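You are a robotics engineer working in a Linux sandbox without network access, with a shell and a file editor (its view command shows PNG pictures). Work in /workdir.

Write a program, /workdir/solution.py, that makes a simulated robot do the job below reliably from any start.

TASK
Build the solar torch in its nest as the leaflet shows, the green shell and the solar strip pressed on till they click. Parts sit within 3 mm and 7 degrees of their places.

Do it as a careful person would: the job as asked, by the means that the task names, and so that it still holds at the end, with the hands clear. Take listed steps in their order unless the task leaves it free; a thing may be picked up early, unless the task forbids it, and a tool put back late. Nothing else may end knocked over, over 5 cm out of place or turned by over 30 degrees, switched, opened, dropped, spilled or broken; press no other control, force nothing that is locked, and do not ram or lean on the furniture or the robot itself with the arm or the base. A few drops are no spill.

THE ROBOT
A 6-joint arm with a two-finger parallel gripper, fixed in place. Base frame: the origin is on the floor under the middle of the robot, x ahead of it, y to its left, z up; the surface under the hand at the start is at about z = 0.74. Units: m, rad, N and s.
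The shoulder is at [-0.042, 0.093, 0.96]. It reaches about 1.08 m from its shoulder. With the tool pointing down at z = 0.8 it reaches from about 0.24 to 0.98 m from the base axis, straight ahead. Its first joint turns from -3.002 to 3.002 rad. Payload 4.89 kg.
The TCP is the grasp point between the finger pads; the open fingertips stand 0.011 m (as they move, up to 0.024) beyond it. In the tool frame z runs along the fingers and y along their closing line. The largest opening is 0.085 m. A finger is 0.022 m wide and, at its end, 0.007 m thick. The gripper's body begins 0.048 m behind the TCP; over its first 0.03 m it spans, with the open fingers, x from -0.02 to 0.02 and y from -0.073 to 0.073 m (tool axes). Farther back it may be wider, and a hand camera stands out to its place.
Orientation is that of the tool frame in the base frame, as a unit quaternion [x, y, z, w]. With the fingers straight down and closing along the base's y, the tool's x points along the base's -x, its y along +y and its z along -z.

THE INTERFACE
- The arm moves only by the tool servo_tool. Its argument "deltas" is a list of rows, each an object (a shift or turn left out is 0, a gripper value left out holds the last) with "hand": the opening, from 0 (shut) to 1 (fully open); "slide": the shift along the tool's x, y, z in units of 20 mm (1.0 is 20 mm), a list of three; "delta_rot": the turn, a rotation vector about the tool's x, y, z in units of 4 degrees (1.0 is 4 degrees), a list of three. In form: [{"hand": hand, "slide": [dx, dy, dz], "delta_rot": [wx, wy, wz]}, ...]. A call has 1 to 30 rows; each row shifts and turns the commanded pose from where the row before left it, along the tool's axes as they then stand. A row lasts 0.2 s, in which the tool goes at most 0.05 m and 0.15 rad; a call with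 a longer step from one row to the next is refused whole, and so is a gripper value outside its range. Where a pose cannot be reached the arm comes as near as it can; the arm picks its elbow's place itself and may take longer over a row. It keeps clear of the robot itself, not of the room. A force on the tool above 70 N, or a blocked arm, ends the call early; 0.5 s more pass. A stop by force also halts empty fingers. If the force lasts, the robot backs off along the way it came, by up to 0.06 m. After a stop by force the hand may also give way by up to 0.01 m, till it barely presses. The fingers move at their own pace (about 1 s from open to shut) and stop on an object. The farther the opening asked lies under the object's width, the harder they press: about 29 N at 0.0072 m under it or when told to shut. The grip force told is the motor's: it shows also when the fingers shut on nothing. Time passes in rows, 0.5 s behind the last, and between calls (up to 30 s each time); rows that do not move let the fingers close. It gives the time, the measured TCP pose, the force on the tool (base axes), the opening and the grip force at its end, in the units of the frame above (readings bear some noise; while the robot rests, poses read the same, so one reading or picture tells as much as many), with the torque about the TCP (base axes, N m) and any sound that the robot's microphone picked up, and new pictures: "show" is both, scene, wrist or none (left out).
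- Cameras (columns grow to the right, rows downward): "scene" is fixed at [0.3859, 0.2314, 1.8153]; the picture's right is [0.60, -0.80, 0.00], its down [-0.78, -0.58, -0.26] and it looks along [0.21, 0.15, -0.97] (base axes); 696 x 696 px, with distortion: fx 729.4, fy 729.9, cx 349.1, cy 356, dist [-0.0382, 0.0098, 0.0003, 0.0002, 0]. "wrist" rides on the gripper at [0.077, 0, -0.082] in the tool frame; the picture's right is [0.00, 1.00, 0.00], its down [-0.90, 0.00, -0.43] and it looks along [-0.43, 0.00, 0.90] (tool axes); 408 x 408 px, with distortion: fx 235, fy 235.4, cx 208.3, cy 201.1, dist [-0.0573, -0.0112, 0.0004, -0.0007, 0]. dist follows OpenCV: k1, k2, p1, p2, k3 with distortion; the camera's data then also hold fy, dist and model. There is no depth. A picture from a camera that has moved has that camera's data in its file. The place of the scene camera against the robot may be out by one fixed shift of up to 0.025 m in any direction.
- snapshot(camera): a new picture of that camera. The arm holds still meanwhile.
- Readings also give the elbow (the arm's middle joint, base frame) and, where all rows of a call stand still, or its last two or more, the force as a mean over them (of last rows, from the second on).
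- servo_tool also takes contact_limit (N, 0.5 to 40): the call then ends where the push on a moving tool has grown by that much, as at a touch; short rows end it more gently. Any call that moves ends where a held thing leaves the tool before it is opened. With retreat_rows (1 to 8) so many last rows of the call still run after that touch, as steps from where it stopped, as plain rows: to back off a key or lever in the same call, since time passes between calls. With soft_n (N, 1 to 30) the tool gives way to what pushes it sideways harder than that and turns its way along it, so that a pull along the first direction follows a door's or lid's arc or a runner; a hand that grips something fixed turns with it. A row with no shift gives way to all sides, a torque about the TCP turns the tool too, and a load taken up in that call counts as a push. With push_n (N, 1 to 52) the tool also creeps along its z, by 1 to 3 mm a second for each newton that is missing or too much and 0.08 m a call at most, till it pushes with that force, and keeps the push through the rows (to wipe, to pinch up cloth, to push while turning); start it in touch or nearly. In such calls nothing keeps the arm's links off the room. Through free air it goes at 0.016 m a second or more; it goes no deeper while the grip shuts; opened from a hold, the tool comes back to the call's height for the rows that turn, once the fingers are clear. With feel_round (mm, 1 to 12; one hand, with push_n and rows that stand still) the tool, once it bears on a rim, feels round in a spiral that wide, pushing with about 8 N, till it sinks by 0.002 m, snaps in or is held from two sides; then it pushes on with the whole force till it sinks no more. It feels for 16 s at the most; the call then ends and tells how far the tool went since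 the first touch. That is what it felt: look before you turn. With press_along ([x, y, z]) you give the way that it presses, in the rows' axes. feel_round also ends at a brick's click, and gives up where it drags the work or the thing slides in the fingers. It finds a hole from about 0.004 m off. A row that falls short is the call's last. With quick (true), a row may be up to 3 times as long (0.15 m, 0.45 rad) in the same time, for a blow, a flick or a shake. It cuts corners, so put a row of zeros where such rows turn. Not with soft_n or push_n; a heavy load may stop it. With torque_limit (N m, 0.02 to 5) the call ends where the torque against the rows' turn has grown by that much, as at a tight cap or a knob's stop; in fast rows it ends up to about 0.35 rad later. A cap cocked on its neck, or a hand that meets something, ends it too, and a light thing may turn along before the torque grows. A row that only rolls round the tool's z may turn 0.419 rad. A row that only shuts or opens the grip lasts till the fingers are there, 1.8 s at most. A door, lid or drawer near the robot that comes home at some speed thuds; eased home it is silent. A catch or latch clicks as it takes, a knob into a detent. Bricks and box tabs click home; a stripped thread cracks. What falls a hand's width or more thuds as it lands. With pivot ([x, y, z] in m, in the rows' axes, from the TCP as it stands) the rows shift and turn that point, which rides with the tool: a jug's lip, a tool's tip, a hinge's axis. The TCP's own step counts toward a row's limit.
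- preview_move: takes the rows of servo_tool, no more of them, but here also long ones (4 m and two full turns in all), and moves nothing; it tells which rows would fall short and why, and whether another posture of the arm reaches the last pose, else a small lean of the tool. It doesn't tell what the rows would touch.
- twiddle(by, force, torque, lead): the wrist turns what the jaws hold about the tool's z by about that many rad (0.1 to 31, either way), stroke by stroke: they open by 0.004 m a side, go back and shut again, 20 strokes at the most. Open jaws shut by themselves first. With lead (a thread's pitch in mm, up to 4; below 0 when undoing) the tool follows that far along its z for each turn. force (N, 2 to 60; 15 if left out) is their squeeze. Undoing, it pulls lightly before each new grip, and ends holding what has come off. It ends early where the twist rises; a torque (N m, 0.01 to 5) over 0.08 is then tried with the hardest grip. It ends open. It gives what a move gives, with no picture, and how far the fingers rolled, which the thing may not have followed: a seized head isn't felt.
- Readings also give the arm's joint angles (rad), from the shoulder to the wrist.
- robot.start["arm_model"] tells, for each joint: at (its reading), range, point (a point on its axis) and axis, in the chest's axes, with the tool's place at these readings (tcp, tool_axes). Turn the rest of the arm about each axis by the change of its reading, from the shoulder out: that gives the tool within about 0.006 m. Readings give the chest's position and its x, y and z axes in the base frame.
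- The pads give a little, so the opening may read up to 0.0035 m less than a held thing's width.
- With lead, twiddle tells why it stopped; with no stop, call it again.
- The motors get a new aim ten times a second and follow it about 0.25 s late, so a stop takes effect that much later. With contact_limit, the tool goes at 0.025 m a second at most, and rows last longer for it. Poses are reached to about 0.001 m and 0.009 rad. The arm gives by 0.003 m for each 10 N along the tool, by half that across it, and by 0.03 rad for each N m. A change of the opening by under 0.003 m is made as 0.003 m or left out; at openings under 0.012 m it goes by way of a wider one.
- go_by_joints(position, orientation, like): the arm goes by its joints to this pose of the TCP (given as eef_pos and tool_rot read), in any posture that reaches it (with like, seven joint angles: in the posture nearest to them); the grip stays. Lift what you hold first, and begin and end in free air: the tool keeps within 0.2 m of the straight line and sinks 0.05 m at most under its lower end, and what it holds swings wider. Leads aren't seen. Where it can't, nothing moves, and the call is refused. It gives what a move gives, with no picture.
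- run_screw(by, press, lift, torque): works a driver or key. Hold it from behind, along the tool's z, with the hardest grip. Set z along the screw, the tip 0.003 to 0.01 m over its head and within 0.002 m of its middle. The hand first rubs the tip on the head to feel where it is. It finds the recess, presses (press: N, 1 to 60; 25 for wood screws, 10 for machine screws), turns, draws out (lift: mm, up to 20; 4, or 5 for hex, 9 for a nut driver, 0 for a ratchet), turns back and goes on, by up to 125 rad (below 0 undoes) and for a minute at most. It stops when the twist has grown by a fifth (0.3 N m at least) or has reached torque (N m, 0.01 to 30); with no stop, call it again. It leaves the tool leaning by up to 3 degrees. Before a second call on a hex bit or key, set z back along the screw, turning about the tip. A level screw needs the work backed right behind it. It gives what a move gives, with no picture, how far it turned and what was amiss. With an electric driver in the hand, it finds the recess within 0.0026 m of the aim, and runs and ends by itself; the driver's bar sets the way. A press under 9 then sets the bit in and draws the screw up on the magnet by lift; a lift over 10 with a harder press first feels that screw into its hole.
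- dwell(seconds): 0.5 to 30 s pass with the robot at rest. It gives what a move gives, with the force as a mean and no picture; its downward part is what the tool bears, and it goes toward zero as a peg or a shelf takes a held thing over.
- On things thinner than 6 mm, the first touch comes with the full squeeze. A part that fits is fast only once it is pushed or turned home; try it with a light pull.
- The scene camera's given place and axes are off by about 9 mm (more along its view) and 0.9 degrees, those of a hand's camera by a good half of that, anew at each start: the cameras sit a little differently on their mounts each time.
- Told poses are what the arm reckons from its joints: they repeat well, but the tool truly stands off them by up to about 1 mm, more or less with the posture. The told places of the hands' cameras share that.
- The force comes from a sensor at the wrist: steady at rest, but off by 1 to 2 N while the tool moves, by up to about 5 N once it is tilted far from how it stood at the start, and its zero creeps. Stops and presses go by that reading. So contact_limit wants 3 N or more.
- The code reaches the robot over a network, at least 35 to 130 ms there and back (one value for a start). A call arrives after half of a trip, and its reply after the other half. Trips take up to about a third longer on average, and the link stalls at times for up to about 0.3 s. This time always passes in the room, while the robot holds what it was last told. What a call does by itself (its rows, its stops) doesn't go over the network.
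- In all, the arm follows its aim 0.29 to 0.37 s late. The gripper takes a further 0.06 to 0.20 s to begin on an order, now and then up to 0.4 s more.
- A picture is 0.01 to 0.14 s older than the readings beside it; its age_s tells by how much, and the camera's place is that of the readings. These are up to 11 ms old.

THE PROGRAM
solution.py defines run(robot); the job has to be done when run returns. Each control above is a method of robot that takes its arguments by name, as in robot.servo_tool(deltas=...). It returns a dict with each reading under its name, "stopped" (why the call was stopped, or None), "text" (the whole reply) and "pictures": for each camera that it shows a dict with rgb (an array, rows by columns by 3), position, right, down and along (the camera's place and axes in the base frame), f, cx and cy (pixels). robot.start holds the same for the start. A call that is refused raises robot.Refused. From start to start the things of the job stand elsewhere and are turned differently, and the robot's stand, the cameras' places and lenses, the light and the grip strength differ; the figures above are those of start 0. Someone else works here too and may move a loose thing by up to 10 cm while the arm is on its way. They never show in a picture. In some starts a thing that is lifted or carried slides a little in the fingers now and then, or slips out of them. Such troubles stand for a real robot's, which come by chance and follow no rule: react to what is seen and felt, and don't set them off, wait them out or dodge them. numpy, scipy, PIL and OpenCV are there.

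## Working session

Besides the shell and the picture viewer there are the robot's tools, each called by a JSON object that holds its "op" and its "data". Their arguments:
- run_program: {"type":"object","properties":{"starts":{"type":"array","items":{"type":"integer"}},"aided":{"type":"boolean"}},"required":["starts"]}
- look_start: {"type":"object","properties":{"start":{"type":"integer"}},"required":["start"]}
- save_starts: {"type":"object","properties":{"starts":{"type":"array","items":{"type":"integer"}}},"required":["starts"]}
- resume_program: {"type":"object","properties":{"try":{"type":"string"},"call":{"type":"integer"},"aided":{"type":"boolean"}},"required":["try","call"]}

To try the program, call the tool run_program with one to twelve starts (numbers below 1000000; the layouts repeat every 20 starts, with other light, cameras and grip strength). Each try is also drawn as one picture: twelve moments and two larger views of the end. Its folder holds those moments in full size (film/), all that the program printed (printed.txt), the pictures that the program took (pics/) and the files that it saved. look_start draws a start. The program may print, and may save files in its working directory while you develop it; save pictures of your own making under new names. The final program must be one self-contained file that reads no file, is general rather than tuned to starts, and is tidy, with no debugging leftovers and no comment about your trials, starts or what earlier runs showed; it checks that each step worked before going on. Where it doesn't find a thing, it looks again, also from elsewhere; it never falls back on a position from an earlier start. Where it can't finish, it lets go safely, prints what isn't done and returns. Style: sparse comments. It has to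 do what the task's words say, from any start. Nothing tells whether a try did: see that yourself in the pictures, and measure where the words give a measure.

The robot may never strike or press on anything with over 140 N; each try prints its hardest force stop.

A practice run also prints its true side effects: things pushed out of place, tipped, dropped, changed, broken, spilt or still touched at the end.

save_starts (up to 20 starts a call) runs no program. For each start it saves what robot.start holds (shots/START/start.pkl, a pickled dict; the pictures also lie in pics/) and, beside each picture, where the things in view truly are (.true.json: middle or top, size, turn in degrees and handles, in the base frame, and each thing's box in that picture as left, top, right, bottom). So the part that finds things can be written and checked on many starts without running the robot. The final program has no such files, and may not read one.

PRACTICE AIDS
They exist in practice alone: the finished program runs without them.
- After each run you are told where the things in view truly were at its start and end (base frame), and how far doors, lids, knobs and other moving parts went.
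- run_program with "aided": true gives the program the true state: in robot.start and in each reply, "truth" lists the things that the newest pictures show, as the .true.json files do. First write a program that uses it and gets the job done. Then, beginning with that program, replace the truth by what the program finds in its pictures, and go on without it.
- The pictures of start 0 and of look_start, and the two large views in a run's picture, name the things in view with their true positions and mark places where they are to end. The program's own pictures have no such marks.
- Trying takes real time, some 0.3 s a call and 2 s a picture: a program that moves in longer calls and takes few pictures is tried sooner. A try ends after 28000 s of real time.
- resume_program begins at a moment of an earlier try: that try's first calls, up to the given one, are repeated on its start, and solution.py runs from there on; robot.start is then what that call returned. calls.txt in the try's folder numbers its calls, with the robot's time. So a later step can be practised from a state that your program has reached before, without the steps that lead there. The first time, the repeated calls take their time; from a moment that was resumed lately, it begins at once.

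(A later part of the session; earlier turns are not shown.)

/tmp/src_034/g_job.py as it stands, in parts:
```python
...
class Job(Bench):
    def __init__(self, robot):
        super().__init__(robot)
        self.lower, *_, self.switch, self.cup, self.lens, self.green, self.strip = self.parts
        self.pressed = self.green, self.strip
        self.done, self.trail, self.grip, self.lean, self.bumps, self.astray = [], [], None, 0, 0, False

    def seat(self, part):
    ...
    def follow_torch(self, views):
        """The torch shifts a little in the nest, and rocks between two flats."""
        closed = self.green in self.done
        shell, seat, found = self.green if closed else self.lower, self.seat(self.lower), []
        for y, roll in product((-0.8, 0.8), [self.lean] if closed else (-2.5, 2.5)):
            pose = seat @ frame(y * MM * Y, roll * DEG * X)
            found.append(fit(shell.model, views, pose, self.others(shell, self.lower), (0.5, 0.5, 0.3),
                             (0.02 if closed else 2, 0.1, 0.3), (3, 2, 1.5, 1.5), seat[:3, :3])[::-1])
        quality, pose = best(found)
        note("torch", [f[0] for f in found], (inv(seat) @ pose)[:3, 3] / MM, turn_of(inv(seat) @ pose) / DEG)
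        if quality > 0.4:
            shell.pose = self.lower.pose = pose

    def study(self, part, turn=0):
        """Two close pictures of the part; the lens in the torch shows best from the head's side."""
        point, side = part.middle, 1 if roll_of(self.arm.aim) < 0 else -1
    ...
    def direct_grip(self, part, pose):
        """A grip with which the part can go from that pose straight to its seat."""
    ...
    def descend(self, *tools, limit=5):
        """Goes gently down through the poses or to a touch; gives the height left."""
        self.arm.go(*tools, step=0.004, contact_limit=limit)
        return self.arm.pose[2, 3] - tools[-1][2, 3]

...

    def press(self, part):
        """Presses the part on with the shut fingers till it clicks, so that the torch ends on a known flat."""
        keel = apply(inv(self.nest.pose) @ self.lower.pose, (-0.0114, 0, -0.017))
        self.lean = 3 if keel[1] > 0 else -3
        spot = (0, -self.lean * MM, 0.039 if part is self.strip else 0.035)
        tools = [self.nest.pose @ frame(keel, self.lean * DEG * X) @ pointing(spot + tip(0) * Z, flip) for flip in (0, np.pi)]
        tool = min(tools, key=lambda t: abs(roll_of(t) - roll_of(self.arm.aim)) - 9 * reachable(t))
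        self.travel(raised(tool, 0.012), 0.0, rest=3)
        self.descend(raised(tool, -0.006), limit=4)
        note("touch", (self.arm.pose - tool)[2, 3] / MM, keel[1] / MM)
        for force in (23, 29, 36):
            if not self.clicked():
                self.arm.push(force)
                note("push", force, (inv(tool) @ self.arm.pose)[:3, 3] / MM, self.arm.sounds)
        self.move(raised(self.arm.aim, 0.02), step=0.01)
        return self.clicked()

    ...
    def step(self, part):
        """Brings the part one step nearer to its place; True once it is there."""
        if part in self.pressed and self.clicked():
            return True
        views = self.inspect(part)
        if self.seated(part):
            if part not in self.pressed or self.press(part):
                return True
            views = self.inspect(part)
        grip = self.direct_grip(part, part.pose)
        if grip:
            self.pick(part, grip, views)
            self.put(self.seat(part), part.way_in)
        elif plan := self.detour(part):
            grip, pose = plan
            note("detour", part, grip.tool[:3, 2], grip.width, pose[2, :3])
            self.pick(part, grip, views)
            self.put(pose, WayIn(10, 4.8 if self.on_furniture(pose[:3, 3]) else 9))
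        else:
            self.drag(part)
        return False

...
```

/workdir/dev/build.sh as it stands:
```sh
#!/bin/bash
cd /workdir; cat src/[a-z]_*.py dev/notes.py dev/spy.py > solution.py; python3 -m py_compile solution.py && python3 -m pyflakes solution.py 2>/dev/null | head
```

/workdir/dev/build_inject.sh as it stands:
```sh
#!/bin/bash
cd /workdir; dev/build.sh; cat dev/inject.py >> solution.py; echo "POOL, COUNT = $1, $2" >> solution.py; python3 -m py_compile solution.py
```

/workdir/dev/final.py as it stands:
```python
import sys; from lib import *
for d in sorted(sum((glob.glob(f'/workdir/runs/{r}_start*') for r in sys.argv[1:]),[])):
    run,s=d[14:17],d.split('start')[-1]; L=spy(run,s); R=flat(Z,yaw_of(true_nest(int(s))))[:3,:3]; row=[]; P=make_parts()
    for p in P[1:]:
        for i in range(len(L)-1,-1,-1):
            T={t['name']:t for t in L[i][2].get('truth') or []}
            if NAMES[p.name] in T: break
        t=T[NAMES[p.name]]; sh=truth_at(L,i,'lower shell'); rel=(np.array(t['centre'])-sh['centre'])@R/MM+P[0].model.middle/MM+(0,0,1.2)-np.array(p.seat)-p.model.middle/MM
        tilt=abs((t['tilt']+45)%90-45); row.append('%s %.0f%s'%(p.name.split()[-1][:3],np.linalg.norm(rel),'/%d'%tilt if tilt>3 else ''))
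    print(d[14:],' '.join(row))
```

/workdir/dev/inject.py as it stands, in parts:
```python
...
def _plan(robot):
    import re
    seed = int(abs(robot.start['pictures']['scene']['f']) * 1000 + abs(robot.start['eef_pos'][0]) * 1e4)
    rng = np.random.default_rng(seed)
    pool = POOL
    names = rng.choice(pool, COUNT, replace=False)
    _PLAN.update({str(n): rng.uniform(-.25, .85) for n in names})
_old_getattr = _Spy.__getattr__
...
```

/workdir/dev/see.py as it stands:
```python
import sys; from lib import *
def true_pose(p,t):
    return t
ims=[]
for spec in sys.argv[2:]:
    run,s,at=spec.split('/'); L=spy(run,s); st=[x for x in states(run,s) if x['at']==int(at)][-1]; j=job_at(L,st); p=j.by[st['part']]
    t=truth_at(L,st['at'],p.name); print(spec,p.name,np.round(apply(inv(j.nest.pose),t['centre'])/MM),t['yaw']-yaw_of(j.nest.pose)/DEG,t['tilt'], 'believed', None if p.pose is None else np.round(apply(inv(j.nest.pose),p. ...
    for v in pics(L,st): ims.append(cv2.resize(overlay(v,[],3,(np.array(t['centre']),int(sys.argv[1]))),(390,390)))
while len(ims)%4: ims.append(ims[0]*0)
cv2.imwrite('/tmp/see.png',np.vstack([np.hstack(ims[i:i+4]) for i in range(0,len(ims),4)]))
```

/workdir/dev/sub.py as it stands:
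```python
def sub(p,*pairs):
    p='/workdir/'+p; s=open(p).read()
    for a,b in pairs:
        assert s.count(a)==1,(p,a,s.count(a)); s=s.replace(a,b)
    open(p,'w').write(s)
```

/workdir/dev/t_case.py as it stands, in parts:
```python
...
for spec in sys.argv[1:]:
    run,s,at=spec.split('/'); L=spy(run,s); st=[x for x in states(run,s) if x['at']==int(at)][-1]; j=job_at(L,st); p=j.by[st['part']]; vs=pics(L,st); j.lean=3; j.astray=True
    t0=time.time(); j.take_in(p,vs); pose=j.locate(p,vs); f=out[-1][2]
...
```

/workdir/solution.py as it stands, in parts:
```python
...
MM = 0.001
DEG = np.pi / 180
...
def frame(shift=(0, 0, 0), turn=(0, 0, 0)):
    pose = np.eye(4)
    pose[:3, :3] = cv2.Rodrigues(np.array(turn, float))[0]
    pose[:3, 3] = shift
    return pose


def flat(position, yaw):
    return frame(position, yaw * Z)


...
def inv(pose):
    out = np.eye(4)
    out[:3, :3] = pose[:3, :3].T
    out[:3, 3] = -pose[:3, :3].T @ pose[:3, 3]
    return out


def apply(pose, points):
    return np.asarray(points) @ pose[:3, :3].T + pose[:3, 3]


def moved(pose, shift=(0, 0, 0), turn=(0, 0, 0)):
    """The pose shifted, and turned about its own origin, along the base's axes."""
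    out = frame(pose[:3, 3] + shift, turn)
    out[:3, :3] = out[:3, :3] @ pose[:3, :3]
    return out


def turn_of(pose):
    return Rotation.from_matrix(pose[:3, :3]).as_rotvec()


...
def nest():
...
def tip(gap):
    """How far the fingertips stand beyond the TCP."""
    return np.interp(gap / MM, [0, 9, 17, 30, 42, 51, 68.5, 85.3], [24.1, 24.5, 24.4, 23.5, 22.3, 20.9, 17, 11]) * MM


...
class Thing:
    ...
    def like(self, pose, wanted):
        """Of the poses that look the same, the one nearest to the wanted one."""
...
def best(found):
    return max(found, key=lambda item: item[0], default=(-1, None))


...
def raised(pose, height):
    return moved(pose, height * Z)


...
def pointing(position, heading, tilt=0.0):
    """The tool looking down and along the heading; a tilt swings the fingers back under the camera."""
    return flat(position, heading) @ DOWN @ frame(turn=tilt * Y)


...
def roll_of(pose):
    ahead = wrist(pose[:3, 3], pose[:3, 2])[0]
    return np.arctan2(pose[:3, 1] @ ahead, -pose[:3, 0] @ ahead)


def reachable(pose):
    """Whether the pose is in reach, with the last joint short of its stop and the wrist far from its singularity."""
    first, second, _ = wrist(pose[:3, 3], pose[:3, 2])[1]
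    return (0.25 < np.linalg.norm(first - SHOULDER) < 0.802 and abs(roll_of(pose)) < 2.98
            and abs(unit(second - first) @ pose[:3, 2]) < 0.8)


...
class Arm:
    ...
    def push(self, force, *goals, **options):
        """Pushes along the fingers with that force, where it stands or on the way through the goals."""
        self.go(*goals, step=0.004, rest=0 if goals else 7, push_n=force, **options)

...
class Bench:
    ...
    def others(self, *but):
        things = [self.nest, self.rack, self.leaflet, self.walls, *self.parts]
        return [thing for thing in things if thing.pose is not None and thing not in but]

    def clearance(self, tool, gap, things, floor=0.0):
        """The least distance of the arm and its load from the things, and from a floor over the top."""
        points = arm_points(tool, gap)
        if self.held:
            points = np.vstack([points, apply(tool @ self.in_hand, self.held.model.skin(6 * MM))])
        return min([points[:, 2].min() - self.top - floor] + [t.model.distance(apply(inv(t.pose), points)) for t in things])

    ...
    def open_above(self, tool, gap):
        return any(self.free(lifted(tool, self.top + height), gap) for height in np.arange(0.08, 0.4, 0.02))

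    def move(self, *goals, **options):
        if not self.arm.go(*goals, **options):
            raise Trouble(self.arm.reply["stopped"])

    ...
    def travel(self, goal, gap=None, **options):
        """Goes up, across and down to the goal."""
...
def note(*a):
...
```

```bash
cd /workdir/dev; cat > ed3.py <<'E'
from sub import sub
sub('src/g_job.py',
('''        self.done, self.trail, self.grip, self.lean, self.bumps, self.astray = [], [], None, 0, 0, False
''','''        self.done, self.trail, self.grip, self.bumps, self.astray = [], [], None, 0, False
'''),
('''[self.lean] if closed else (-2.5, 2.5)):''','''(-3, 3) if closed else (-2.5, 2.5)):'''),
('''        quality, pose = best(found)
        note("torch",''','''        quality, pose = best(found)
        if closed:
            # The smooth shell fits nearly as well on the wrong flat, so the fits are blended.
            weights = np.exp([20 * (item[0] - quality) for item in found])
            offsets = [np.r_[(item[1] - seat)[:3, 3], turn_of(item[1] @ inv(seat))] for item in found]
            pose = moved(seat, *np.split(np.average(offsets, 0, weights), 2))
        note("torch",'''),
('''    def press(self, part):
        """Presses the part on with the shut fingers till it clicks, so that the torch ends on a known flat."""
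        keel = apply(inv(self.nest.pose) @ self.lower.pose, (-0.0114, 0, -0.017))
        self.lean = 3 if keel[1] > 0 else -3
        spot = (0, -self.lean * MM, 0.039 if part is self.strip else 0.035)
        tools = [self.nest.pose @ frame(keel, self.lean * DEG * X) @ pointing(spot + tip(0) * Z, flip) for flip in (0, np.pi)]
''','''    def shove(self, part, gap=0.04):
        """Slides the strip home under both fingertips if it lies face up on the torch, where they can't get round it."""
        seat = self.seat(part)
        pose = part.like(part.pose, seat)
        off = inv(seat) @ pose
        if off[2, 2] < 0.95 or np.linalg.norm(off[:3, 3] * (0.5, 1, 2)) > 0.018:
            return False
        tools = [pose @ pointing((part.model.high[2] + tip(gap)) * Z, turn * DEG) for turn in (90, -90)]
        for tool in sorted(tools, key=lambda t: abs(roll_of(t) - roll_of(self.arm.aim))):
            ends = raised(tool, 0.005), raised(seat @ inv(pose) @ tool, 0.005)
            if all(reachable(p) and self.clearance(p, gap, self.others(part)) > 2 * MM for p in ends) and self.open_above(tool, gap):
                self.travel(raised(tool, 0.012), gap, rest=3)
                self.descend(raised(tool, -0.005), limit=4)
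                note("shove", off[:3, 3] / MM, turn_of(off) / DEG, (self.arm.pose - tool)[:3, 3] / MM)
                self.arm.push(5, seat @ inv(pose) @ self.arm.aim)
                part.pose, self.astray = seat, True
                self.move(raised(self.arm.aim, 0.02), step=0.01)
                return True
        return False

    def press(self, part):
        """Presses the part on with the shut fingers till it clicks, over one of the torch's flats."""
        keel = apply(inv(self.nest.pose) @ self.lower.pose, (-0.0114, 0, -0.017))
        lean = 3 if keel[1] > 0 else -3
        spot = (0, -lean * MM, 0.039 if part is self.strip else 0.035)
        tools = [self.nest.pose @ frame(keel, lean * DEG * X) @ pointing(spot + tip(0) * Z, flip) for flip in (0, np.pi)]
'''),
('''        grip = self.direct_grip(part, part.pose)
        if grip:
''','''        if part is self.strip and self.shove(part):
            return False
        grip = self.direct_grip(part, part.pose)
        if grip:
'''))
E
python ed3.py; cd ..; dev/build_resume.sh 035_start152 "144, 1"; tail -1 solution.py
```

```text
FROM = '035_start152', 144, 1
```

{"op": "resume_program", "data": {"try": "034_start152", "call": 154, "aided": true}}

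```text
start 152: the program ran to its end; ended at 575 s after 54 calls; force stops 0; side effects: none; picture: runs/037_start152/film.png
truly, at the start (base frame, m): lower shell middle [0.35, 0.441, 0.75], turned -16.0 degrees; charging pin block middle [0.726, -0.058, 0.751], turned -40.0 degrees; torch battery middle [0.56, 0.167, 0.751], turned -38.0 degrees; circuit board middle [0.898, -0.025, 0.747], turned -80.0 degrees; switch block middle [0.65, 0.385, 0.75], turned 18.0 degrees; lamp cup middle [0.743, 0.103, 0.771], turned -135.0 degrees; round lens middle [0.699, 0.147, 0.771], turned -45.0 degrees; upper shell middle [0.446, 0.606, 0.754], turned -119.0 degrees; solar strip middle [0.812, 0.034, 0.76], turned -45.0 degrees
truly, at the end (base frame, m): upper shell middle [0.601, 0.304, 0.794], turned -45.0 degrees; solar strip middle [0.593, 0.312, 0.798], turned -45.0 degrees; leaflet middle [0.823, 0.476, 0.873], turned -46.0 degrees
```

```bash
cd /workdir; cut -c1-170 runs/037_start152/notes.txt
```

```text
3 t457 torch [0.524 0.438 0.504 0.483] [0.142 0.075 0.074] [-1.38 -0.02 -0.00]
3 t457 locate solar strip [0.97]
3 t457 truth solar strip err [-0.64 -0.05 1.23] yaw 0 tilt 1/4
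3 t457 off seat solar strip [0.016 8.43 0.00] [0.001 0.376 -0.62]
6 t464 shove [0.007 8.43 0.613] [0.001 0.376 -0.62] [0.114 0.09 -0.32]
11 t476 torch [0.629 0.513 0.604 0.492] [0.076 -0.47 0.07] [-2.45 -0.01 -0.04]
11 t476 locate solar strip [1.01]
11 t476 truth solar strip err [-0.47 0.131 0.87] yaw 0 tilt 2/2
11 t476 off seat solar strip [0.233 3.12 0.00] [0.002 0.447 0.324]
14 t484 touch -0.59 -1.19
15 t486 push 23 [-0.01 0.096 1.49] []
16 t488 push 29 [-0.08 0.312 1.58] []
17 t490 push 36 [-0.08 0.454 1.57] []
21 t500 torch [0.607 0.497 0.622 0.505] [0.494 -0.26 -0.10] [-2.44 -0.01 -0.07]
21 t500 locate solar strip [0.94]
21 t500 truth solar strip err [-0.28 0.489 0.741] yaw 0 tilt 2/3
24 t507 shove [-0.00 3.28 0.248] [0.002 0.354 0.131] [0.272 0.049 0.379]
29 t518 torch [0.676 0.47 0.67 0.548] [0.283 -0.35 -0.04] [-2.72 -0.01 -0.13]
29 t518 locate solar strip [1.02]
29 t518 truth solar strip err [-0.44 0.101 0.215] yaw -0 tilt 3/2
29 t518 off seat solar strip [0.06 1.43 0.00] [0.001 0.089 -0.23]
32 t526 touch -0.28 -1.13
33 t529 push 23 [-0.16 0.784 0.84] []
34 t531 push 29 [-0.23 1.16 1.32] []
35 t533 push 36 [-0.44 1.53 1.50] []
39 t542 torch [0.53 0.49 0.653 0.544] [0.092 0.245 0.03] [-2.26 -0.01 -0.22]
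39 t542 locate solar strip [1.03]
39 t542 truth solar strip err [-0.58 -0.55 0.288] yaw -0 tilt 2/2
42 t549 shove [0.093 1.75 0.594] [0.001 0.245 -0.28] [0.106 -0.01 0.029]
47 t560 torch [0.388 0.405 0.712 0.577] [0.241 1.03 -0.00] [-2.61 -0.01 0.15]
47 t560 locate solar strip [1.00]
47 t560 truth solar strip err [0.289 -0.00 -0.31] yaw 1 tilt 3/3
47 t560 off seat solar strip [0.129 -0.63 0.00] [0. 0.281 0.495]
50 t568 touch -0.20 0.225
51 t570 push 23 [-0.82 0.629 2.04] [snap]
```

```bash
cd /workdir/dev; python - <<'E'
from sub import sub
sub('src/g_job.py',
('''        tools = [pose @ pointing((part.model.high[2] + tip(gap)) * Z, turn * DEG) for turn in (90, -90)]
''','''        carry = seat @ frame(-0.7 * MM * np.sign(off[1, 3]) * Y) @ inv(pose)
        tools = [pose @ pointing((part.model.high[2] + tip(gap)) * Z, turn * DEG) for turn in (90, -90)]
'''),
('raised(seat @ inv(pose) @ tool, 0.005)','raised(carry @ tool, 0.005)'),
('self.arm.push(5, seat @ inv(pose) @ self.arm.aim)','self.arm.push(5, carry @ self.arm.aim)'))
E
cd ..; grep -n "locate solar" runs/035_start153/notes.txt | cut -c1-60; dev/build_resume.sh 035_start153 "181, 1"; tail -1 solution.py
```

```text
155:181 t587 locate solar strip [1.02]
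165:194 t615 locate solar strip [0.97]
FROM = '035_start153', 181, 1
```

{"op": "resume_program", "data": {"try": "034_start153", "call": 153, "aided": true}}

```text
start 153: the program ran to its end; ended at 502 s after 18 calls; force stops 0; side effects: none; picture: runs/038_start153/film.png
truly, at the start (base frame, m): lower shell middle [0.013, 0.549, 0.75], turned -2.0 degrees; charging pin block middle [0.126, 0.669, 0.751], turned 14.0 degrees; torch battery middle [0.463, 0.403, 0.751], turned 67.0 degrees; circuit board middle [0.14, 0.38, 0.747], turned -105.0 degrees; switch block middle [0.167, 0.659, 0.75], turned 103.0 degrees; lamp cup middle [0.453, 0.498, 0.771], turned -90.0 degrees; round lens middle [0.39, 0.498, 0.771], turned 0.0 degrees; upper shell middle [-0.111, 0.687, 0.754], turned -122.0 degrees; solar strip middle [0.55, 0.498, 0.76], turned 0.0 degrees
truly, at the end (base frame, m): lower shell middle [0.21, 0.537, 0.767], turned 0.0 degrees; upper shell middle [0.21, 0.538, 0.794], turned 0.0 degrees; solar strip middle [0.199, 0.539, 0.798], turned 0.0 degrees; leaflet middle [0.228, 0.819, 0.873], turned 1.0 degrees
```

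```bash
cd /workdir; cut -c1-170 runs/038_start153/notes.txt
```

```text
3 t468 torch [0.715 0.521 0.739 0.629] [0.103 0.187 0.293] [-2.57 -0.00 -0.14]
3 t468 locate solar strip [1.00]
3 t468 truth solar strip err [-0.18 -0.38 -0.12] yaw -1 tilt 3/1
3 t468 off seat solar strip [2.98 1.58 0.00] [0.023 -1.18 2.60]
6 t475 shove [3.01 1.58 0.471] [0.023 -1.18 2.60] [0.19 0.753 0.256]
11 t487 torch [0.668 0.538 0.707 0.609] [0.306 -0.18 0.135] [-2.36 0.009 -0.14]
11 t487 locate solar strip [0.97]
11 t487 truth solar strip err [-0.02 -0.06 -0.21] yaw 0 tilt 2/1
11 t487 off seat solar strip [-0.06 -0.65 0.00] [0.002 0.281 0.433]
14 t495 touch -0.30 -0.85
15 t498 push 23 [0.124 0.703 2.57] [snap]
```

```bash
cd /workdir; sed -i 's/rng.uniform(-.25, .85)/rng.uniform(*SHARE)/' dev/inject.py; dev/build_inject.sh '["pin block","battery","circuit board","switch","lamp cup","lens","green shell","solar strip","solar strip","solar strip"]' 3; echo "SHARE = .65, 1" >> solution.py; tail -3 solution.py; sed -i 's/j.lean=3/pass/' dev/t_*.py
```

```text
    _plan(robot); _run2(robot)
POOL, COUNT = ["pin block","battery","circuit board","switch","lamp cup","lens","green shell","solar strip","solar strip","solar strip"], 3
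SHARE = .65, 1
```

{"op": "run_program", "data": {"starts": [158,159,160,161,162,163,164,165,166,167,168,169], "aided": true}}

```text
start 158: the program ran to its end; ended at 980 s after 269 calls; force stops 0; side effects: none; picture: runs/039_start158/film.png
truly, at the start (base frame, m): lower shell middle [0.13, 0.457, 0.75], turned -4.0 degrees; charging pin block middle [0.529, 0.387, 0.751], turned 129.0 degrees; torch battery middle [0.275, 0.452, 0.751], turned 36.0 degrees; circuit board middle [0.547, 0.613, 0.747], turned 141.0 degrees; switch block middle [0.132, 0.563, 0.75], turned -30.0 degrees; lamp cup middle [0.553, 0.548, 0.771], turned -90.0 degrees; round lens middle [0.49, 0.548, 0.771], turned 0.0 degrees; upper shell middle [-0.006, 0.63, 0.754], turned -76.0 degrees; solar strip middle [0.65, 0.548, 0.76], turned 0.0 degrees; leaflet middle [0.413, 0.765, 0.873], turned -1.0 degrees
truly, at the end (base frame, m): lower shell middle [0.31, 0.589, 0.767], turned 0.0 degrees; round lens middle [0.388, 0.59, 0.779], turned 72.0 degrees; upper shell middle [0.31, 0.589, 0.794], turned 0.0 degrees; solar strip middle [0.299, 0.589, 0.798], turned 0.0 degrees; leaflet middle [0.413, 0.765, 0.873], turned -1.0 degrees
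circuit board: INJECT circuit board left the tool
green shell: INJECT green shell left the tool
solar strip: INJECT solar strip left the tool
The torch is built.

start 159: the program ran to its end; ended at 1450 s after 235 calls; force stops 0; side effects: none; picture: runs/039_start159/film.png
truly, at the start (base frame, m): lower shell middle [0.668, 0.078, 0.75], turned -112.0 degrees; charging pin block middle [0.737, -0.194, 0.751], turned -119.0 degrees; torch battery middle [0.729, -0.361, 0.751], turned 2.0 degrees; circuit board middle [0.51, -0.274, 0.747], turned -100.0 degrees; switch block middle [0.518, -0.065, 0.75], turned -90.0 degrees; lamp cup middle [0.548, -0.453, 0.771], turned 180.0 degrees; round lens middle [0.548, -0.39, 0.771], turned -90.0 degrees; upper shell middle [0.419, -0.218, 0.754], turned 108.0 degrees; solar strip middle [0.547, -0.556, 0.76], turned -89.0 degrees; leaflet middle [0.877, -0.21, 0.873], turned -90.0 degrees
truly, at the end (base frame, m): lower shell middle [0.587, -0.211, 0.767], turned -90.0 degrees; charging pin block middle [0.586, -0.171, 0.783], turned 166.0 degrees; torch battery middle [0.729, -0.361, 0.751], turned 2.0 degrees; circuit board middle [0.51, -0.274, 0.747], turned -100.0 degrees; switch block middle [0.518, -0.065, 0.75], turned -90.0 degrees; lamp cup middle [0.548, -0.453, 0.771], turned 180.0 degrees; round lens middle [0.548, -0.39, 0.771], turned -90.0 degrees; upper shell middle [0.419, -0.218, 0.754], turned 108.0 degrees; solar strip middle [0.547, -0.556, 0.76], turned -89.0 degrees; leaflet middle [0.877, -0.21, 0.873], turned -90.0 degrees
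pin block: INJECT pin block left the tool
Stopped: no success with the pin block.
Not fitted: pin block, battery, circuit board, switch, lamp cup, lens, green shell, solar strip

start 160: the program ran to its end; ended at 939 s after 278 calls; force stops 0; side effects: none; picture: runs/039_start160/film.png
truly, at the start (base frame, m): lower shell middle [0.568, 0.514, 0.75], turned -34.0 degrees; charging pin block middle [0.792, 0.211, 0.751], turned 149.0 degrees; torch battery middle [0.726, 0.336, 0.751], turned 118.0 degrees; circuit board middle [0.721, 0.454, 0.747], turned 61.0 degrees; switch block middle [0.661, 0.409, 0.75], turned -132.0 degrees; lamp cup middle [0.743, 0.173, 0.771], turned -135.0 degrees; round lens middle [0.699, 0.218, 0.771], turned -45.0 degrees; upper shell middle [0.506, 0.735, 0.754], turned 87.0 degrees; solar strip middle [0.818, 0.103, 0.76], turned -45.0 degrees
truly, at the end (base frame, m): upper shell middle [0.601, 0.375, 0.794], turned -45.0 degrees; solar strip middle [0.593, 0.383, 0.798], turned -45.0 degrees; leaflet middle [0.867, 0.519, 0.873], turned -44.0 degrees
lens: stopped in row 7: the held thing left the tool; the commanded pose is now the measured one
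lens: it left the fingers
green shell: it has been moved
green shell: INJECT green shell left the tool
green shell: stopped in row 5: the held thing left the tool; the commanded pose is now the measured one
solar strip: INJECT solar strip left the tool
The torch is built.

start 161: the program ran to its end; ended at 576 s after 163 calls; force stops 0; side effects: none; picture: runs/039_start161/film.png
truly, at the start (base frame, m): lower shell middle [0.534, 0.526, 0.75], turned -58.0 degrees; charging pin block middle [0.756, 0.413, 0.751], turned -110.0 degrees; torch battery middle [0.724, 0.119, 0.751], turned 115.0 degrees; circuit board middle [0.827, 0.283, 0.747], turned -18.0 degrees; switch block middle [0.603, 0.304, 0.75], turned 65.0 degrees; lamp cup middle [0.814, 0.173, 0.771], turned -135.0 degrees; round lens middle [0.769, 0.218, 0.771], turned -45.0 degrees; upper shell middle [0.485, 0.351, 0.754], turned -63.0 degrees; solar strip middle [0.882, 0.105, 0.76], turned -45.0 degrees
truly, at the end (base frame, m): lower shell middle [0.67, 0.372, 0.767], turned -45.0 degrees; upper shell middle [0.67, 0.372, 0.794], turned -45.0 degrees; solar strip middle [0.662, 0.381, 0.798], turned -45.0 degrees; leaflet middle [0.87, 0.576, 0.873], turned -44.0 degrees
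pin block: INJECT pin block left the tool
switch: INJECT switch left the tool
solar strip: INJECT solar strip left the tool
The torch is built.

start 162: the program ran to its end; ended at 851 s after 237 calls; force stops 0; side effects: none; picture: runs/039_start162/film.png
truly, at the start (base frame, m): lower shell middle [0.792, 0.124, 0.75], turned -97.0 degrees; charging pin block middle [0.981, -0.455, 0.751], turned 26.0 degrees; torch battery middle [0.59, -0.171, 0.751], turned 116.0 degrees; circuit board middle [0.691, -0.363, 0.747], turned 46.0 degrees; switch block middle [0.595, 0.229, 0.75], turned -175.0 degrees; lamp cup middle [0.748, -0.353, 0.771], turned 180.0 degrees; round lens middle [0.748, -0.29, 0.771], turned -90.0 degrees; upper shell middle [0.905, 0.048, 0.754], turned -100.0 degrees; solar strip middle [0.748, -0.45, 0.76], turned -90.0 degrees
truly, at the end (base frame, m): lower shell middle [0.789, -0.111, 0.767], turned -90.0 degrees; round lens middle [0.789, -0.189, 0.779], turned -33.0 degrees; upper shell middle [0.788, -0.111, 0.794], turned -90.0 degrees; solar strip middle [0.788, -0.099, 0.798], turned -90.0 degrees; leaflet middle [1.07, -0.119, 0.873], turned -88.0 degrees
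switch: stopped in row 15: the held thing left the tool; the commanded pose is now the measured one
switch: stopped in row 5: the held thing left the tool; the commanded pose is now the measured one
lamp cup: INJECT lamp cup left the tool
lamp cup: stopped in row 4: the held thing left the tool; the commanded pose is now the measured one
lens: INJECT lens left the tool
green shell: INJECT green shell left the tool
The torch is built.

start 163: the program ran to its end; ended at 601 s after 174 calls; force stops 0; side effects: none; picture: runs/039_start163/film.png
truly, at the start (base frame, m): lower shell middle [0.474, 0.016, 0.75], turned -110.0 degrees; charging pin block middle [0.462, -0.249, 0.751], turned -111.0 degrees; torch battery middle [0.688, -0.457, 0.751], turned 161.0 degrees; circuit board middle [0.51, -0.269, 0.747], turned -7.0 degrees; switch block middle [0.747, 0.033, 0.75], turned -23.0 degrees; lamp cup middle [0.548, -0.503, 0.771], turned 180.0 degrees; round lens middle [0.548, -0.44, 0.771], turned -90.0 degrees; upper shell middle [0.637, 0.004, 0.754], turned -59.0 degrees; solar strip middle [0.548, -0.595, 0.76], turned -83.0 degrees
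truly, at the end (base frame, m): upper shell middle [0.589, -0.261, 0.794], turned -90.0 degrees; solar strip middle [0.589, -0.249, 0.798], turned -90.0 degrees; leaflet middle [0.869, -0.275, 0.873], turned -86.0 degrees
circuit board: INJECT circuit board left the tool
lens: INJECT lens left the tool
green shell: INJECT green shell left the tool
The torch is built.

start 164: the program ran to its end; ended at 671 s after 198 calls; force stops 0; side effects: none; picture: runs/039_start164/film.png
truly, at the start (base frame, m): lower shell middle [0.419, 0.311, 0.75], turned -70.0 degrees; charging pin block middle [0.837, 0.241, 0.751], turned 138.0 degrees; torch battery middle [0.719, 0.371, 0.751], turned 109.0 degrees; circuit board middle [0.861, 0.166, 0.747], turned 73.0 degrees; switch block middle [0.604, 0.218, 0.75], turned -23.0 degrees; lamp cup middle [0.849, 0.067, 0.771], turned -135.0 degrees; round lens middle [0.805, 0.112, 0.771], turned -45.0 degrees; upper shell middle [0.541, 0.531, 0.754], turned -61.0 degrees; solar strip middle [0.918, -0.001, 0.76], turned -45.0 degrees
truly, at the end (base frame, m): lower shell middle [0.707, 0.268, 0.767], turned -45.0 degrees; upper shell middle [0.706, 0.267, 0.794], turned -45.0 degrees; solar strip middle [0.698, 0.275, 0.798], turned -45.0 degrees; leaflet middle [0.974, 0.385, 0.873], turned -42.0 degrees
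pin block: INJECT pin block left the tool
lamp cup: INJECT lamp cup left the tool
solar strip: INJECT solar strip left the tool
The torch is built.

start 165: the program ran to its end; ended at 595 s after 162 calls; force stops 0; side effects: none; picture: runs/039_start165/film.png
truly, at the start (base frame, m): lower shell middle [0.329, 0.386, 0.75], turned -40.0 degrees; charging pin block middle [0.616, 0.17, 0.751], turned 100.0 degrees; torch battery middle [0.813, 0.196, 0.751], turned 46.0 degrees; circuit board middle [0.685, -0.041, 0.747], turned -136.0 degrees; switch block middle [0.452, 0.379, 0.75], turned 103.0 degrees; lamp cup middle [0.743, 0.103, 0.771], turned -135.0 degrees; round lens middle [0.699, 0.147, 0.771], turned -45.0 degrees; upper shell middle [0.493, 0.519, 0.754], turned -67.0 degrees; solar strip middle [0.811, 0.038, 0.76], turned -40.0 degrees
truly, at the end (base frame, m): lower shell middle [0.599, 0.301, 0.767], turned -45.0 degrees; upper shell middle [0.599, 0.302, 0.794], turned -45.0 degrees; solar strip middle [0.591, 0.31, 0.798], turned -45.0 degrees; leaflet middle [0.851, 0.413, 0.873], turned -52.0 degrees
circuit board: INJECT circuit board left the tool
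lens: INJECT lens left the tool
solar strip: INJECT solar strip left the tool
The torch is built.

start 166: the program ran to its end; ended at 774 s after 235 calls; force stops 0; side effects: none; picture: runs/039_start166/film.png
truly, at the start (base frame, m): lower shell middle [0.493, 0.413, 0.75], turned -26.0 degrees; charging pin block middle [0.931, 0.147, 0.751], turned 132.0 degrees; torch battery middle [0.678, -0.078, 0.751], turned 45.0 degrees; circuit board middle [1.036, 0.073, 0.747], turned -54.0 degrees; switch block middle [0.533, 0.224, 0.75], turned 136.0 degrees; lamp cup middle [0.814, 0.032, 0.771], turned -135.0 degrees; round lens middle [0.769, 0.077, 0.771], turned -45.0 degrees; upper shell middle [0.787, 0.24, 0.754], turned 140.0 degrees; solar strip middle [0.885, -0.04, 0.76], turned -44.0 degrees
truly, at the end (base frame, m): upper shell middle [0.671, 0.232, 0.794], turned -45.0 degrees; solar strip middle [0.663, 0.24, 0.798], turned -45.0 degrees; leaflet middle [0.865, 0.436, 0.873], turned -46.0 degrees
pin block: INJECT pin block left the tool
battery: stopped in row 15: the held thing left the tool; the commanded pose is now the measured one
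circuit board: INJECT circuit board left the tool
lens: INJECT lens left the tool
The torch is built.

start 167: the program ran to its end; ended at 624 s after 194 calls; force stops 0; side effects: none; picture: runs/039_start167/film.png
truly, at the start (base frame, m): lower shell middle [0.105, 0.532, 0.75], turned -19.0 degrees; charging pin block middle [0.498, 0.431, 0.751], turned 134.0 degrees; torch battery middle [0.538, 0.7, 0.751], turned 104.0 degrees; circuit board middle [0.432, 0.72, 0.747], turned -179.0 degrees; switch block middle [0.157, 0.649, 0.75], turned 139.0 degrees; lamp cup middle [0.503, 0.548, 0.771], turned -90.0 degrees; round lens middle [0.44, 0.548, 0.771], turned 0.0 degrees; upper shell middle [-0.101, 0.62, 0.754], turned -87.0 degrees; solar strip middle [0.6, 0.548, 0.76], turned 0.0 degrees
truly, at the end (base frame, m): lower shell middle [0.261, 0.588, 0.767], turned -1.0 degrees; upper shell middle [0.261, 0.588, 0.794], turned 0.0 degrees; solar strip middle [0.249, 0.588, 0.798], turned 0.0 degrees; leaflet middle [0.236, 0.885, 0.873], turned 0.0 degrees
circuit board: INJECT circuit board left the tool
solar strip: INJECT solar strip left the tool
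The torch is built.

start 168: the program ran to its end; ended at 773 s after 241 calls; force stops 0; side effects: none; picture: runs/039_start168/film.png
truly, at the start (base frame, m): lower shell middle [0.453, 0.362, 0.75], turned -69.0 degrees; charging pin block middle [0.649, 0.409, 0.751], turned -91.0 degrees; torch battery middle [0.996, 0.231, 0.751], turned 6.0 degrees; circuit board middle [0.943, -0.056, 0.747], turned 124.0 degrees; switch block middle [0.727, 0.168, 0.75], turned 10.0 degrees; lamp cup middle [0.779, 0.067, 0.771], turned -135.0 degrees; round lens middle [0.734, 0.112, 0.771], turned -45.0 degrees; upper shell middle [0.52, 0.478, 0.754], turned -36.0 degrees; solar strip middle [0.847, -0.001, 0.76], turned -45.0 degrees
truly, at the end (base frame, m): lower shell middle [0.635, 0.267, 0.767], turned -46.0 degrees; upper shell middle [0.636, 0.268, 0.794], turned -46.0 degrees; solar strip middle [0.628, 0.277, 0.798], turned -46.0 degrees; leaflet middle [0.846, 0.46, 0.873], turned -47.0 degrees
pin block: INJECT pin block left the tool
lamp cup: INJECT lamp cup left the tool
green shell: INJECT green shell left the tool
The torch is built.

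start 169: the program ran to its end; ended at 896 s after 292 calls; force stops 0; side effects: none; picture: runs/039_start169/film.png
truly, at the start (base frame, m): lower shell middle [0.449, 0.372, 0.75], turned -56.0 degrees; charging pin block middle [0.81, 0.24, 0.751], turned 105.0 degrees; torch battery middle [0.614, -0.074, 0.751], turned -107.0 degrees; circuit board middle [0.55, 0.152, 0.747], turned -55.0 degrees; switch block middle [0.689, 0.424, 0.75], turned 170.0 degrees; lamp cup middle [0.743, 0.103, 0.771], turned -135.0 degrees; round lens middle [0.699, 0.147, 0.771], turned -45.0 degrees; upper shell middle [0.397, 0.646, 0.754], turned -72.0 degrees; solar strip middle [0.808, 0.03, 0.76], turned -45.0 degrees
truly, at the end (base frame, m): lower shell middle [0.599, 0.302, 0.767], turned -45.0 degrees; upper shell middle [0.6, 0.303, 0.794], turned -45.0 degrees; solar strip middle [0.592, 0.311, 0.798], turned -45.0 degrees; leaflet middle [0.787, 0.525, 0.873], turned -43.0 degrees
lower shell: it does not go in
battery: INJECT battery left the tool
battery: it does not go in
battery: stopped in row 4: the held thing left the tool; the commanded pose is now the measured one
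lens: INJECT lens left the tool
green shell: INJECT green shell left the tool
The torch is built.
```

```bash
cd /workdir/dev; python final.py 039; grep -v -E "torch|truth|hover|in hand" ../runs/039_start159/notes.txt | sed -n 18,60p | cut -c1-150; echo; sed -n 14,45p ../runs/039_start169/notes.txt | cut -c1-150; grep -h "off seat solar" ../runs/039_*/notes.txt | cut -c1-90 | awk '{print}' | grep -v -E "\[-?[0-9]{2,}" 
```

```text
039_start158 blo 1 bat 1 boa 0 swi 1 cup 0 len 1 she 0 str 2
039_start159 blo 30 bat 233 boa 102 swi 193 cup 186 len 108 she 173 str 361
039_start160 blo 1 bat 1 boa 1 swi 2 cup 1 len 1 she 1 str 2
039_start161 blo 1 bat 0 boa 1 swi 1 cup 1 len 1 she 0 str 2
039_start162 blo 1 bat 0 boa 1 swi 1 cup 1 len 1 she 1 str 2
039_start163 blo 1 bat 0 boa 1 swi 1 cup 0 len 1 she 0 str 2
039_start164 blo 1 bat 1 boa 2 swi 1 cup 2 len 1 she 1 str 2
039_start165 blo 1 bat 1 boa 1 swi 1 cup 1 len 1 she 1 str 2
039_start166 blo 1 bat 0 boa 1 swi 1 cup 1 len 1 she 1 str 2
039_start167 blo 1 bat 1 boa 1 swi 1 cup 1 len 2 she 0 str 2
039_start168 blo 2 bat 1 boa 2 swi 1 cup 1 len 2 she 1 str 3
039_start169 blo 1 bat 1 boa 1 swi 1 cup 1 len 1 she 1 str 2
27 t125 off seat lower shell [0.264 0.717 0.00] [3.16 0.076 0.114]
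29 t134 locate pin block [0.95 0.87 0.522]
29 t134 off seat pin block [53.78 146.86 -34.24] [-2.90 -0.56 -29.16]
33 t147 gripped pin block 25.90 [0.495 -0.00 -0.32] 40.00
36 t152 >>> pin block: INJECT pin block left the tool
41 t164 locate pin block [0.195 0.232 0.213 0.32 0.313 0.296 0.771 0.769 0.769 0.767]
41 t164 off seat pin block [21.24 -1.36 7.51] [23.71 115.71 -43.53]
44 t201 drag pin block [-50.00 0. 0.00] 0 [-0.32 -0.41 9.75]
49 t214 locate pin block [0.00 0.00 0.623 0.603 0.574]
49 t214 off seat pin block [15.96 0.724 2.44] [-30.61 -48.83 -19.75]
52 t252 drag pin block [-50.00 0. 0.00] 0 [0.567 -0.37 5.74]
57 t266 locate pin block [0.248 0.249 0.262 0.00 0.00 0.81 0.81 0.81 0.81]
57 t266 off seat pin block [17.16 -0.91 0.00] [124.11 -25.15 71.49]
60 t304 drag pin block [50.00 0.00 0.00] 0 [0.186 -0.07 9.54]
65 t318 locate pin block [0.001 0.001 0.003 0.00 0.00 0.51 0.501 0.5]
65 t318 >>> not there pin block
65 t318 find pin block []
72 t374 find pin block [-0.42] err [-198.67 55.56 -30.42] yaw -68 tilt 90/91
74 t387 locate pin block []
74 t387 >>> not there pin block
76 t425 locate pin block [0.00 0.00 0. 0.00 0.083 0.069 0.059 0.732 0.731 0.731 0.73]
76 t425 off seat pin block [30.09 -0.91 4.15] [-9.59 92.99 -41.68]
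79 t462 drag pin block [-50.00 0. 0.00] 0 [0.584 0.02 0.717]
84 t476 locate pin block [0.00 0.00 0.85 0.85 0.85 0.85]
84 t476 off seat pin block [29.58 -1.87 5.44] [-10.31 93.02 -39.91]
87 t514 drag pin block [-50.00 0. 0.00] 0 [0.513 0.221 -0.53]
92 t528 locate pin block [0.00 0.00 0.85 0.85 0.85 0.85]
92 t528 off seat pin block [29.78 -1.76 5.65] [-10.95 93.03 -39.03]
95 t566 drag pin block [-50.00 0. 0.00] 0 [0.82 0.113 -0.72]
100 t578 locate pin block [0.00 0.00 0.85 0.85 0.85 0.85]
100 t578 off seat pin block [29.77 -1.68 5.65] [-11.25 92.24 -38.16]
103 t616 drag pin block [-50.00 0. 0.00] 0 [0.638 0.106 -0.77]
108 t629 locate pin block [0.00 0.00 0.81 0.81 0.81 0.81]
108 t629 off seat pin block [29.85 -1.52 5.31] [-11.80 92.11 -37.02]
111 t667 drag pin block [-50.00 0. 0.00] 0 [0.257 0.082 -0.30]
116 t681 locate pin block [0.00 0.00 0.746 0.745 0.745 0.745]
116 t681 off seat pin block [30.04 -1.92 5.53] [-11.84 92.08 -35.67]
119 t719 drag pin block [-50.00 0. 0.00] 0 [0.771 -0.42 -0.40]
124 t733 locate pin block [0.00 0.00 0.81 0.81 0.81 0.81]
124 t733 off seat pin block [30.34 -1.29 4.95] [-12.29 92.00 -35.59]
127 t771 drag pin block [-50.00 0. 0.00] 0 [0.111 -0.52 0.215]
132 t785 locate pin block [0.00 0.00 0.82 0.82 0.82 0.82]
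132 t785 off seat pin block [30.08 -1.30 4.92] [-12.94 91.62 -35.25]

14 t91 off seat lower shell [-155.63 -58.49 -16.68] [0.97 -4.89 -10.91]
16 t101 hover lower shell 0.80 0.86 [0.149 0.203 -0.09]
18 t106 gripped lower shell 36.80 [0.267 -0.00 0.651] 56.00
20 t110 in hand lower shell 0.069 0.069
20 t110 truth lower shell err [-15.91 0.125 -10.43] yaw -0 tilt 0/31
22 t114 down lower shell [0 0] 20.14 -2.50 [6.00 1.30 -20.13] True
23 t116 in hand lower shell 0.093 0.093
23 t116 truth lower shell err [-16.86 0.54 -13.15] yaw 1 tilt 1/25
25 t120 down lower shell [-1.30 0] 19.14 -2.50 [5.12 1.15 -19.13] True
26 t122 in hand lower shell 0.062 0.062
26 t122 truth lower shell err [-16.48 -0.25 -12.87] yaw 1 tilt 1/25
28 t126 down lower shell [1.30 0] 20.24 -2.50 [5.68 1.37 -20.23] True
29 t128 in hand lower shell 0.11 0.11
29 t128 truth lower shell err [-14.98 0.406 -13.51] yaw 1 tilt 0/26
31 t132 down lower shell [0 1.30] 19.94 -2.50 [4.31 0.708 -19.93] True
32 t133 in hand lower shell 0.098 0.098
32 t133 truth lower shell err [-14.99 0.612 -13.81] yaw 1 tilt 0/26
34 t137 down lower shell [0 -1.30] 18.74 -2.50 [4.58 1.19 -18.73] True
35 t138 >>> lower shell: it does not go in
44 t157 locate lower shell [0.98 0.454 0.241]
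44 t157 truth lower shell err [0.134 0.007 -1.25] yaw -1 tilt 5/5
44 t157 off seat lower shell [-261.20 -171.28 -16.88] [1.28 -4.84 -0.46]
46 t165 hover lower shell 0.783 0.85 [-0.34 -0.13 -0.10]
48 t169 gripped lower shell 36.40 [0.321 -0.00 0.156] 56.00
50 t173 in hand lower shell 0.423 0.423
50 t173 slid [-0.15 -0.01 1.20] [-0.00 -0.07 0.006]
50 t173 truth lower shell err [-0.22 0.138 -1.17] yaw -0 tilt 0/2
52 t178 down lower shell [0 0] 0.363 -2.50 [-0.47 -0.92 -0.36] False
57 t191 torch [0.529 0.86 0.86 0.86] [-0.43 0.229 0.342] [2.78 -0.03 -0.37]
57 t191 locate lower shell [1.00 1.00 1.00]
57 t191 truth lower shell err [-0.23 0.366 -1.50] yaw -1 tilt 3/3
57 t191 off seat lower shell [-0.42 0.89 0.00] [2.78 -0.19 -0.44]
262 t965 off seat solar strip [0.588 -0.03 0.00] [0.001 1.10 0.307]
229 t817 off seat solar strip [7.77 -0.24 0.00] [0.002 -2.18 0.341]
237 t837 off seat solar strip [4.82 -0.46 0.00] [0.005 -1.21 0.036]
245 t857 off seat solar strip [2.02 -1.08 1.56] [0.011 2.12 1.38]
253 t877 off seat solar strip [1.39 -0.47 0.655] [-0.00 0.92 0.82]
271 t923 off seat solar strip [-0.74 -0.62 0.00] [0.001 0.458 -0.43]
156 t532 off seat solar strip [-1.11 -2.47 1.15] [3.41 1.22 -0.06]
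230 t835 off seat solar strip [0.13 -0.37 0.00] [0.001 0.587 0.022]
167 t585 off seat solar strip [0.292 -0.02 0.00] [0.002 0.774 0.221]
191 t628 off seat solar strip [0.559 -0.60 0.00] [-0.00 1.72 1.13]
155 t550 off seat solar strip [0.86 -1.69 0.00] [9.24 0.81 0.438]
228 t758 off seat solar strip [0.791 -0.44 0.00] [-0. 1.62 0.676]
171 t543 off seat solar strip [1.37 -10.85 0.00] [-2.50 -0.86 -13.61]
179 t591 off seat solar strip [0.189 -3.53 0.00] [-0.00 -0.01 -4.34]
187 t609 off seat solar strip [0.158 -0.12 0.00] [-0. -0.08 0.447]
234 t756 off seat solar strip [0.377 -0.25 0.00] [0.001 0.271 -0.15]
285 t881 off seat solar strip [0.357 -0.35 0.00] [0. 0.434 0.113]
```

```bash
cd /workdir/dev; export OMP_NUM_THREADS=1 OPENBLAS_NUM_THREADS=1; python see.py 60 039/159/41 039/159/49 039/159/57 039/159/84; cat t_plan.py; grep -h " drag " ../runs/0{2,3}*/notes.txt | awk '{print $4}' | sort | uniq -c; for f in ../runs/0{2,3}*/notes.txt; do n=$(grep -c " drag " $f); [ $n -gt 0 ] && echo -n "$(dirname $f | xargs basename):$n "; done
```

```text
039/159/41 pin block [-49.  -1.  46.] 175.02128622407898 115 believed [-70.  -0.  11.]
039/159/49 pin block [-50.   1.  46.] 185.02128622407898 110 believed [-49. -51.  46.]
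039/159/57 pin block [-49.  -3.  46.] 175.02128622407898 114 believed [-54. -49.  41.]
039/159/84 pin block [-40.  -3.  44.] 249.02128622407898 91 believed [-39. -51.  43.]
import sys,lib; from lib import *
L=spy('015',5); S=states('015',5); rng=np.random.default_rng(int(sys.argv[1]))
for name in sys.argv[2:]:
    st=[s for s in S if s['part']==name and s['tag']=='inspect'][0]
    for up in make_parts()[[p.name for p in make_parts()].index(name)].ups:
        j=job_at(L,st); p=j.by[name]; t0=time.time()
        p.pose=p.resting(up,rng.uniform(0,6.3),apply(j.nest.pose,(rng.uniform(-.1,.15),-.1,0))); txt=[]
        for k in range(5):
            g=j.direct_grip(p,p.pose)
            if g: txt.append('direct(tilt %.0f)'%np.degrees(np.arccos(-g.tool[2,2]))); break
            plan=j.detour(p)
            if not plan: txt.append('none'); break
            g,p.pose=plan
            txt.append('w%.0f tilt %.0f>%.0f up%s z%.0f'%(g.width/MM,np.degrees(np.arccos(-g.tool[2,2])),np.degrees(np.arccos(-g.at(p.pose)[2,2])),p.pose[2,:3].round(1),(p.foot[2]-j.top)/MM))
            if p.foot[2]<j.top+.002: u=max(p.ups,key=lambda u:unit(np.array(u))@p.pose[2,:3]); p.pose=p.resting(u,yaw_of(p.pose),p.foot) if unit(np.array(u))@p.pose[2,:3]<.99 else p.pose
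        print(name,np.round(up,2),' | '.join(txt),'%.0fs'%(time.time()-t0),flush=True)
      2 battery
     16 green
     10 lens
     27 pin
     26 solar
      5 switch
020_start60:2 020_start61:3 025_start65:16 025_start66:1 025_start71:1 025_start72:1 028_start79:1 028_start80:5 028_start86:1 029_start96:3 029_start97:1 030_start103:5 030_start108:1 030_start110:1 030_start111:1 031_start114:1 031_start116:2 032_start128:1 032_start131:1 032_start133:9 033_start141:1 036_start152:1 039_start158:2 039_start159:23 039_start166:1 039_start169:1 
```

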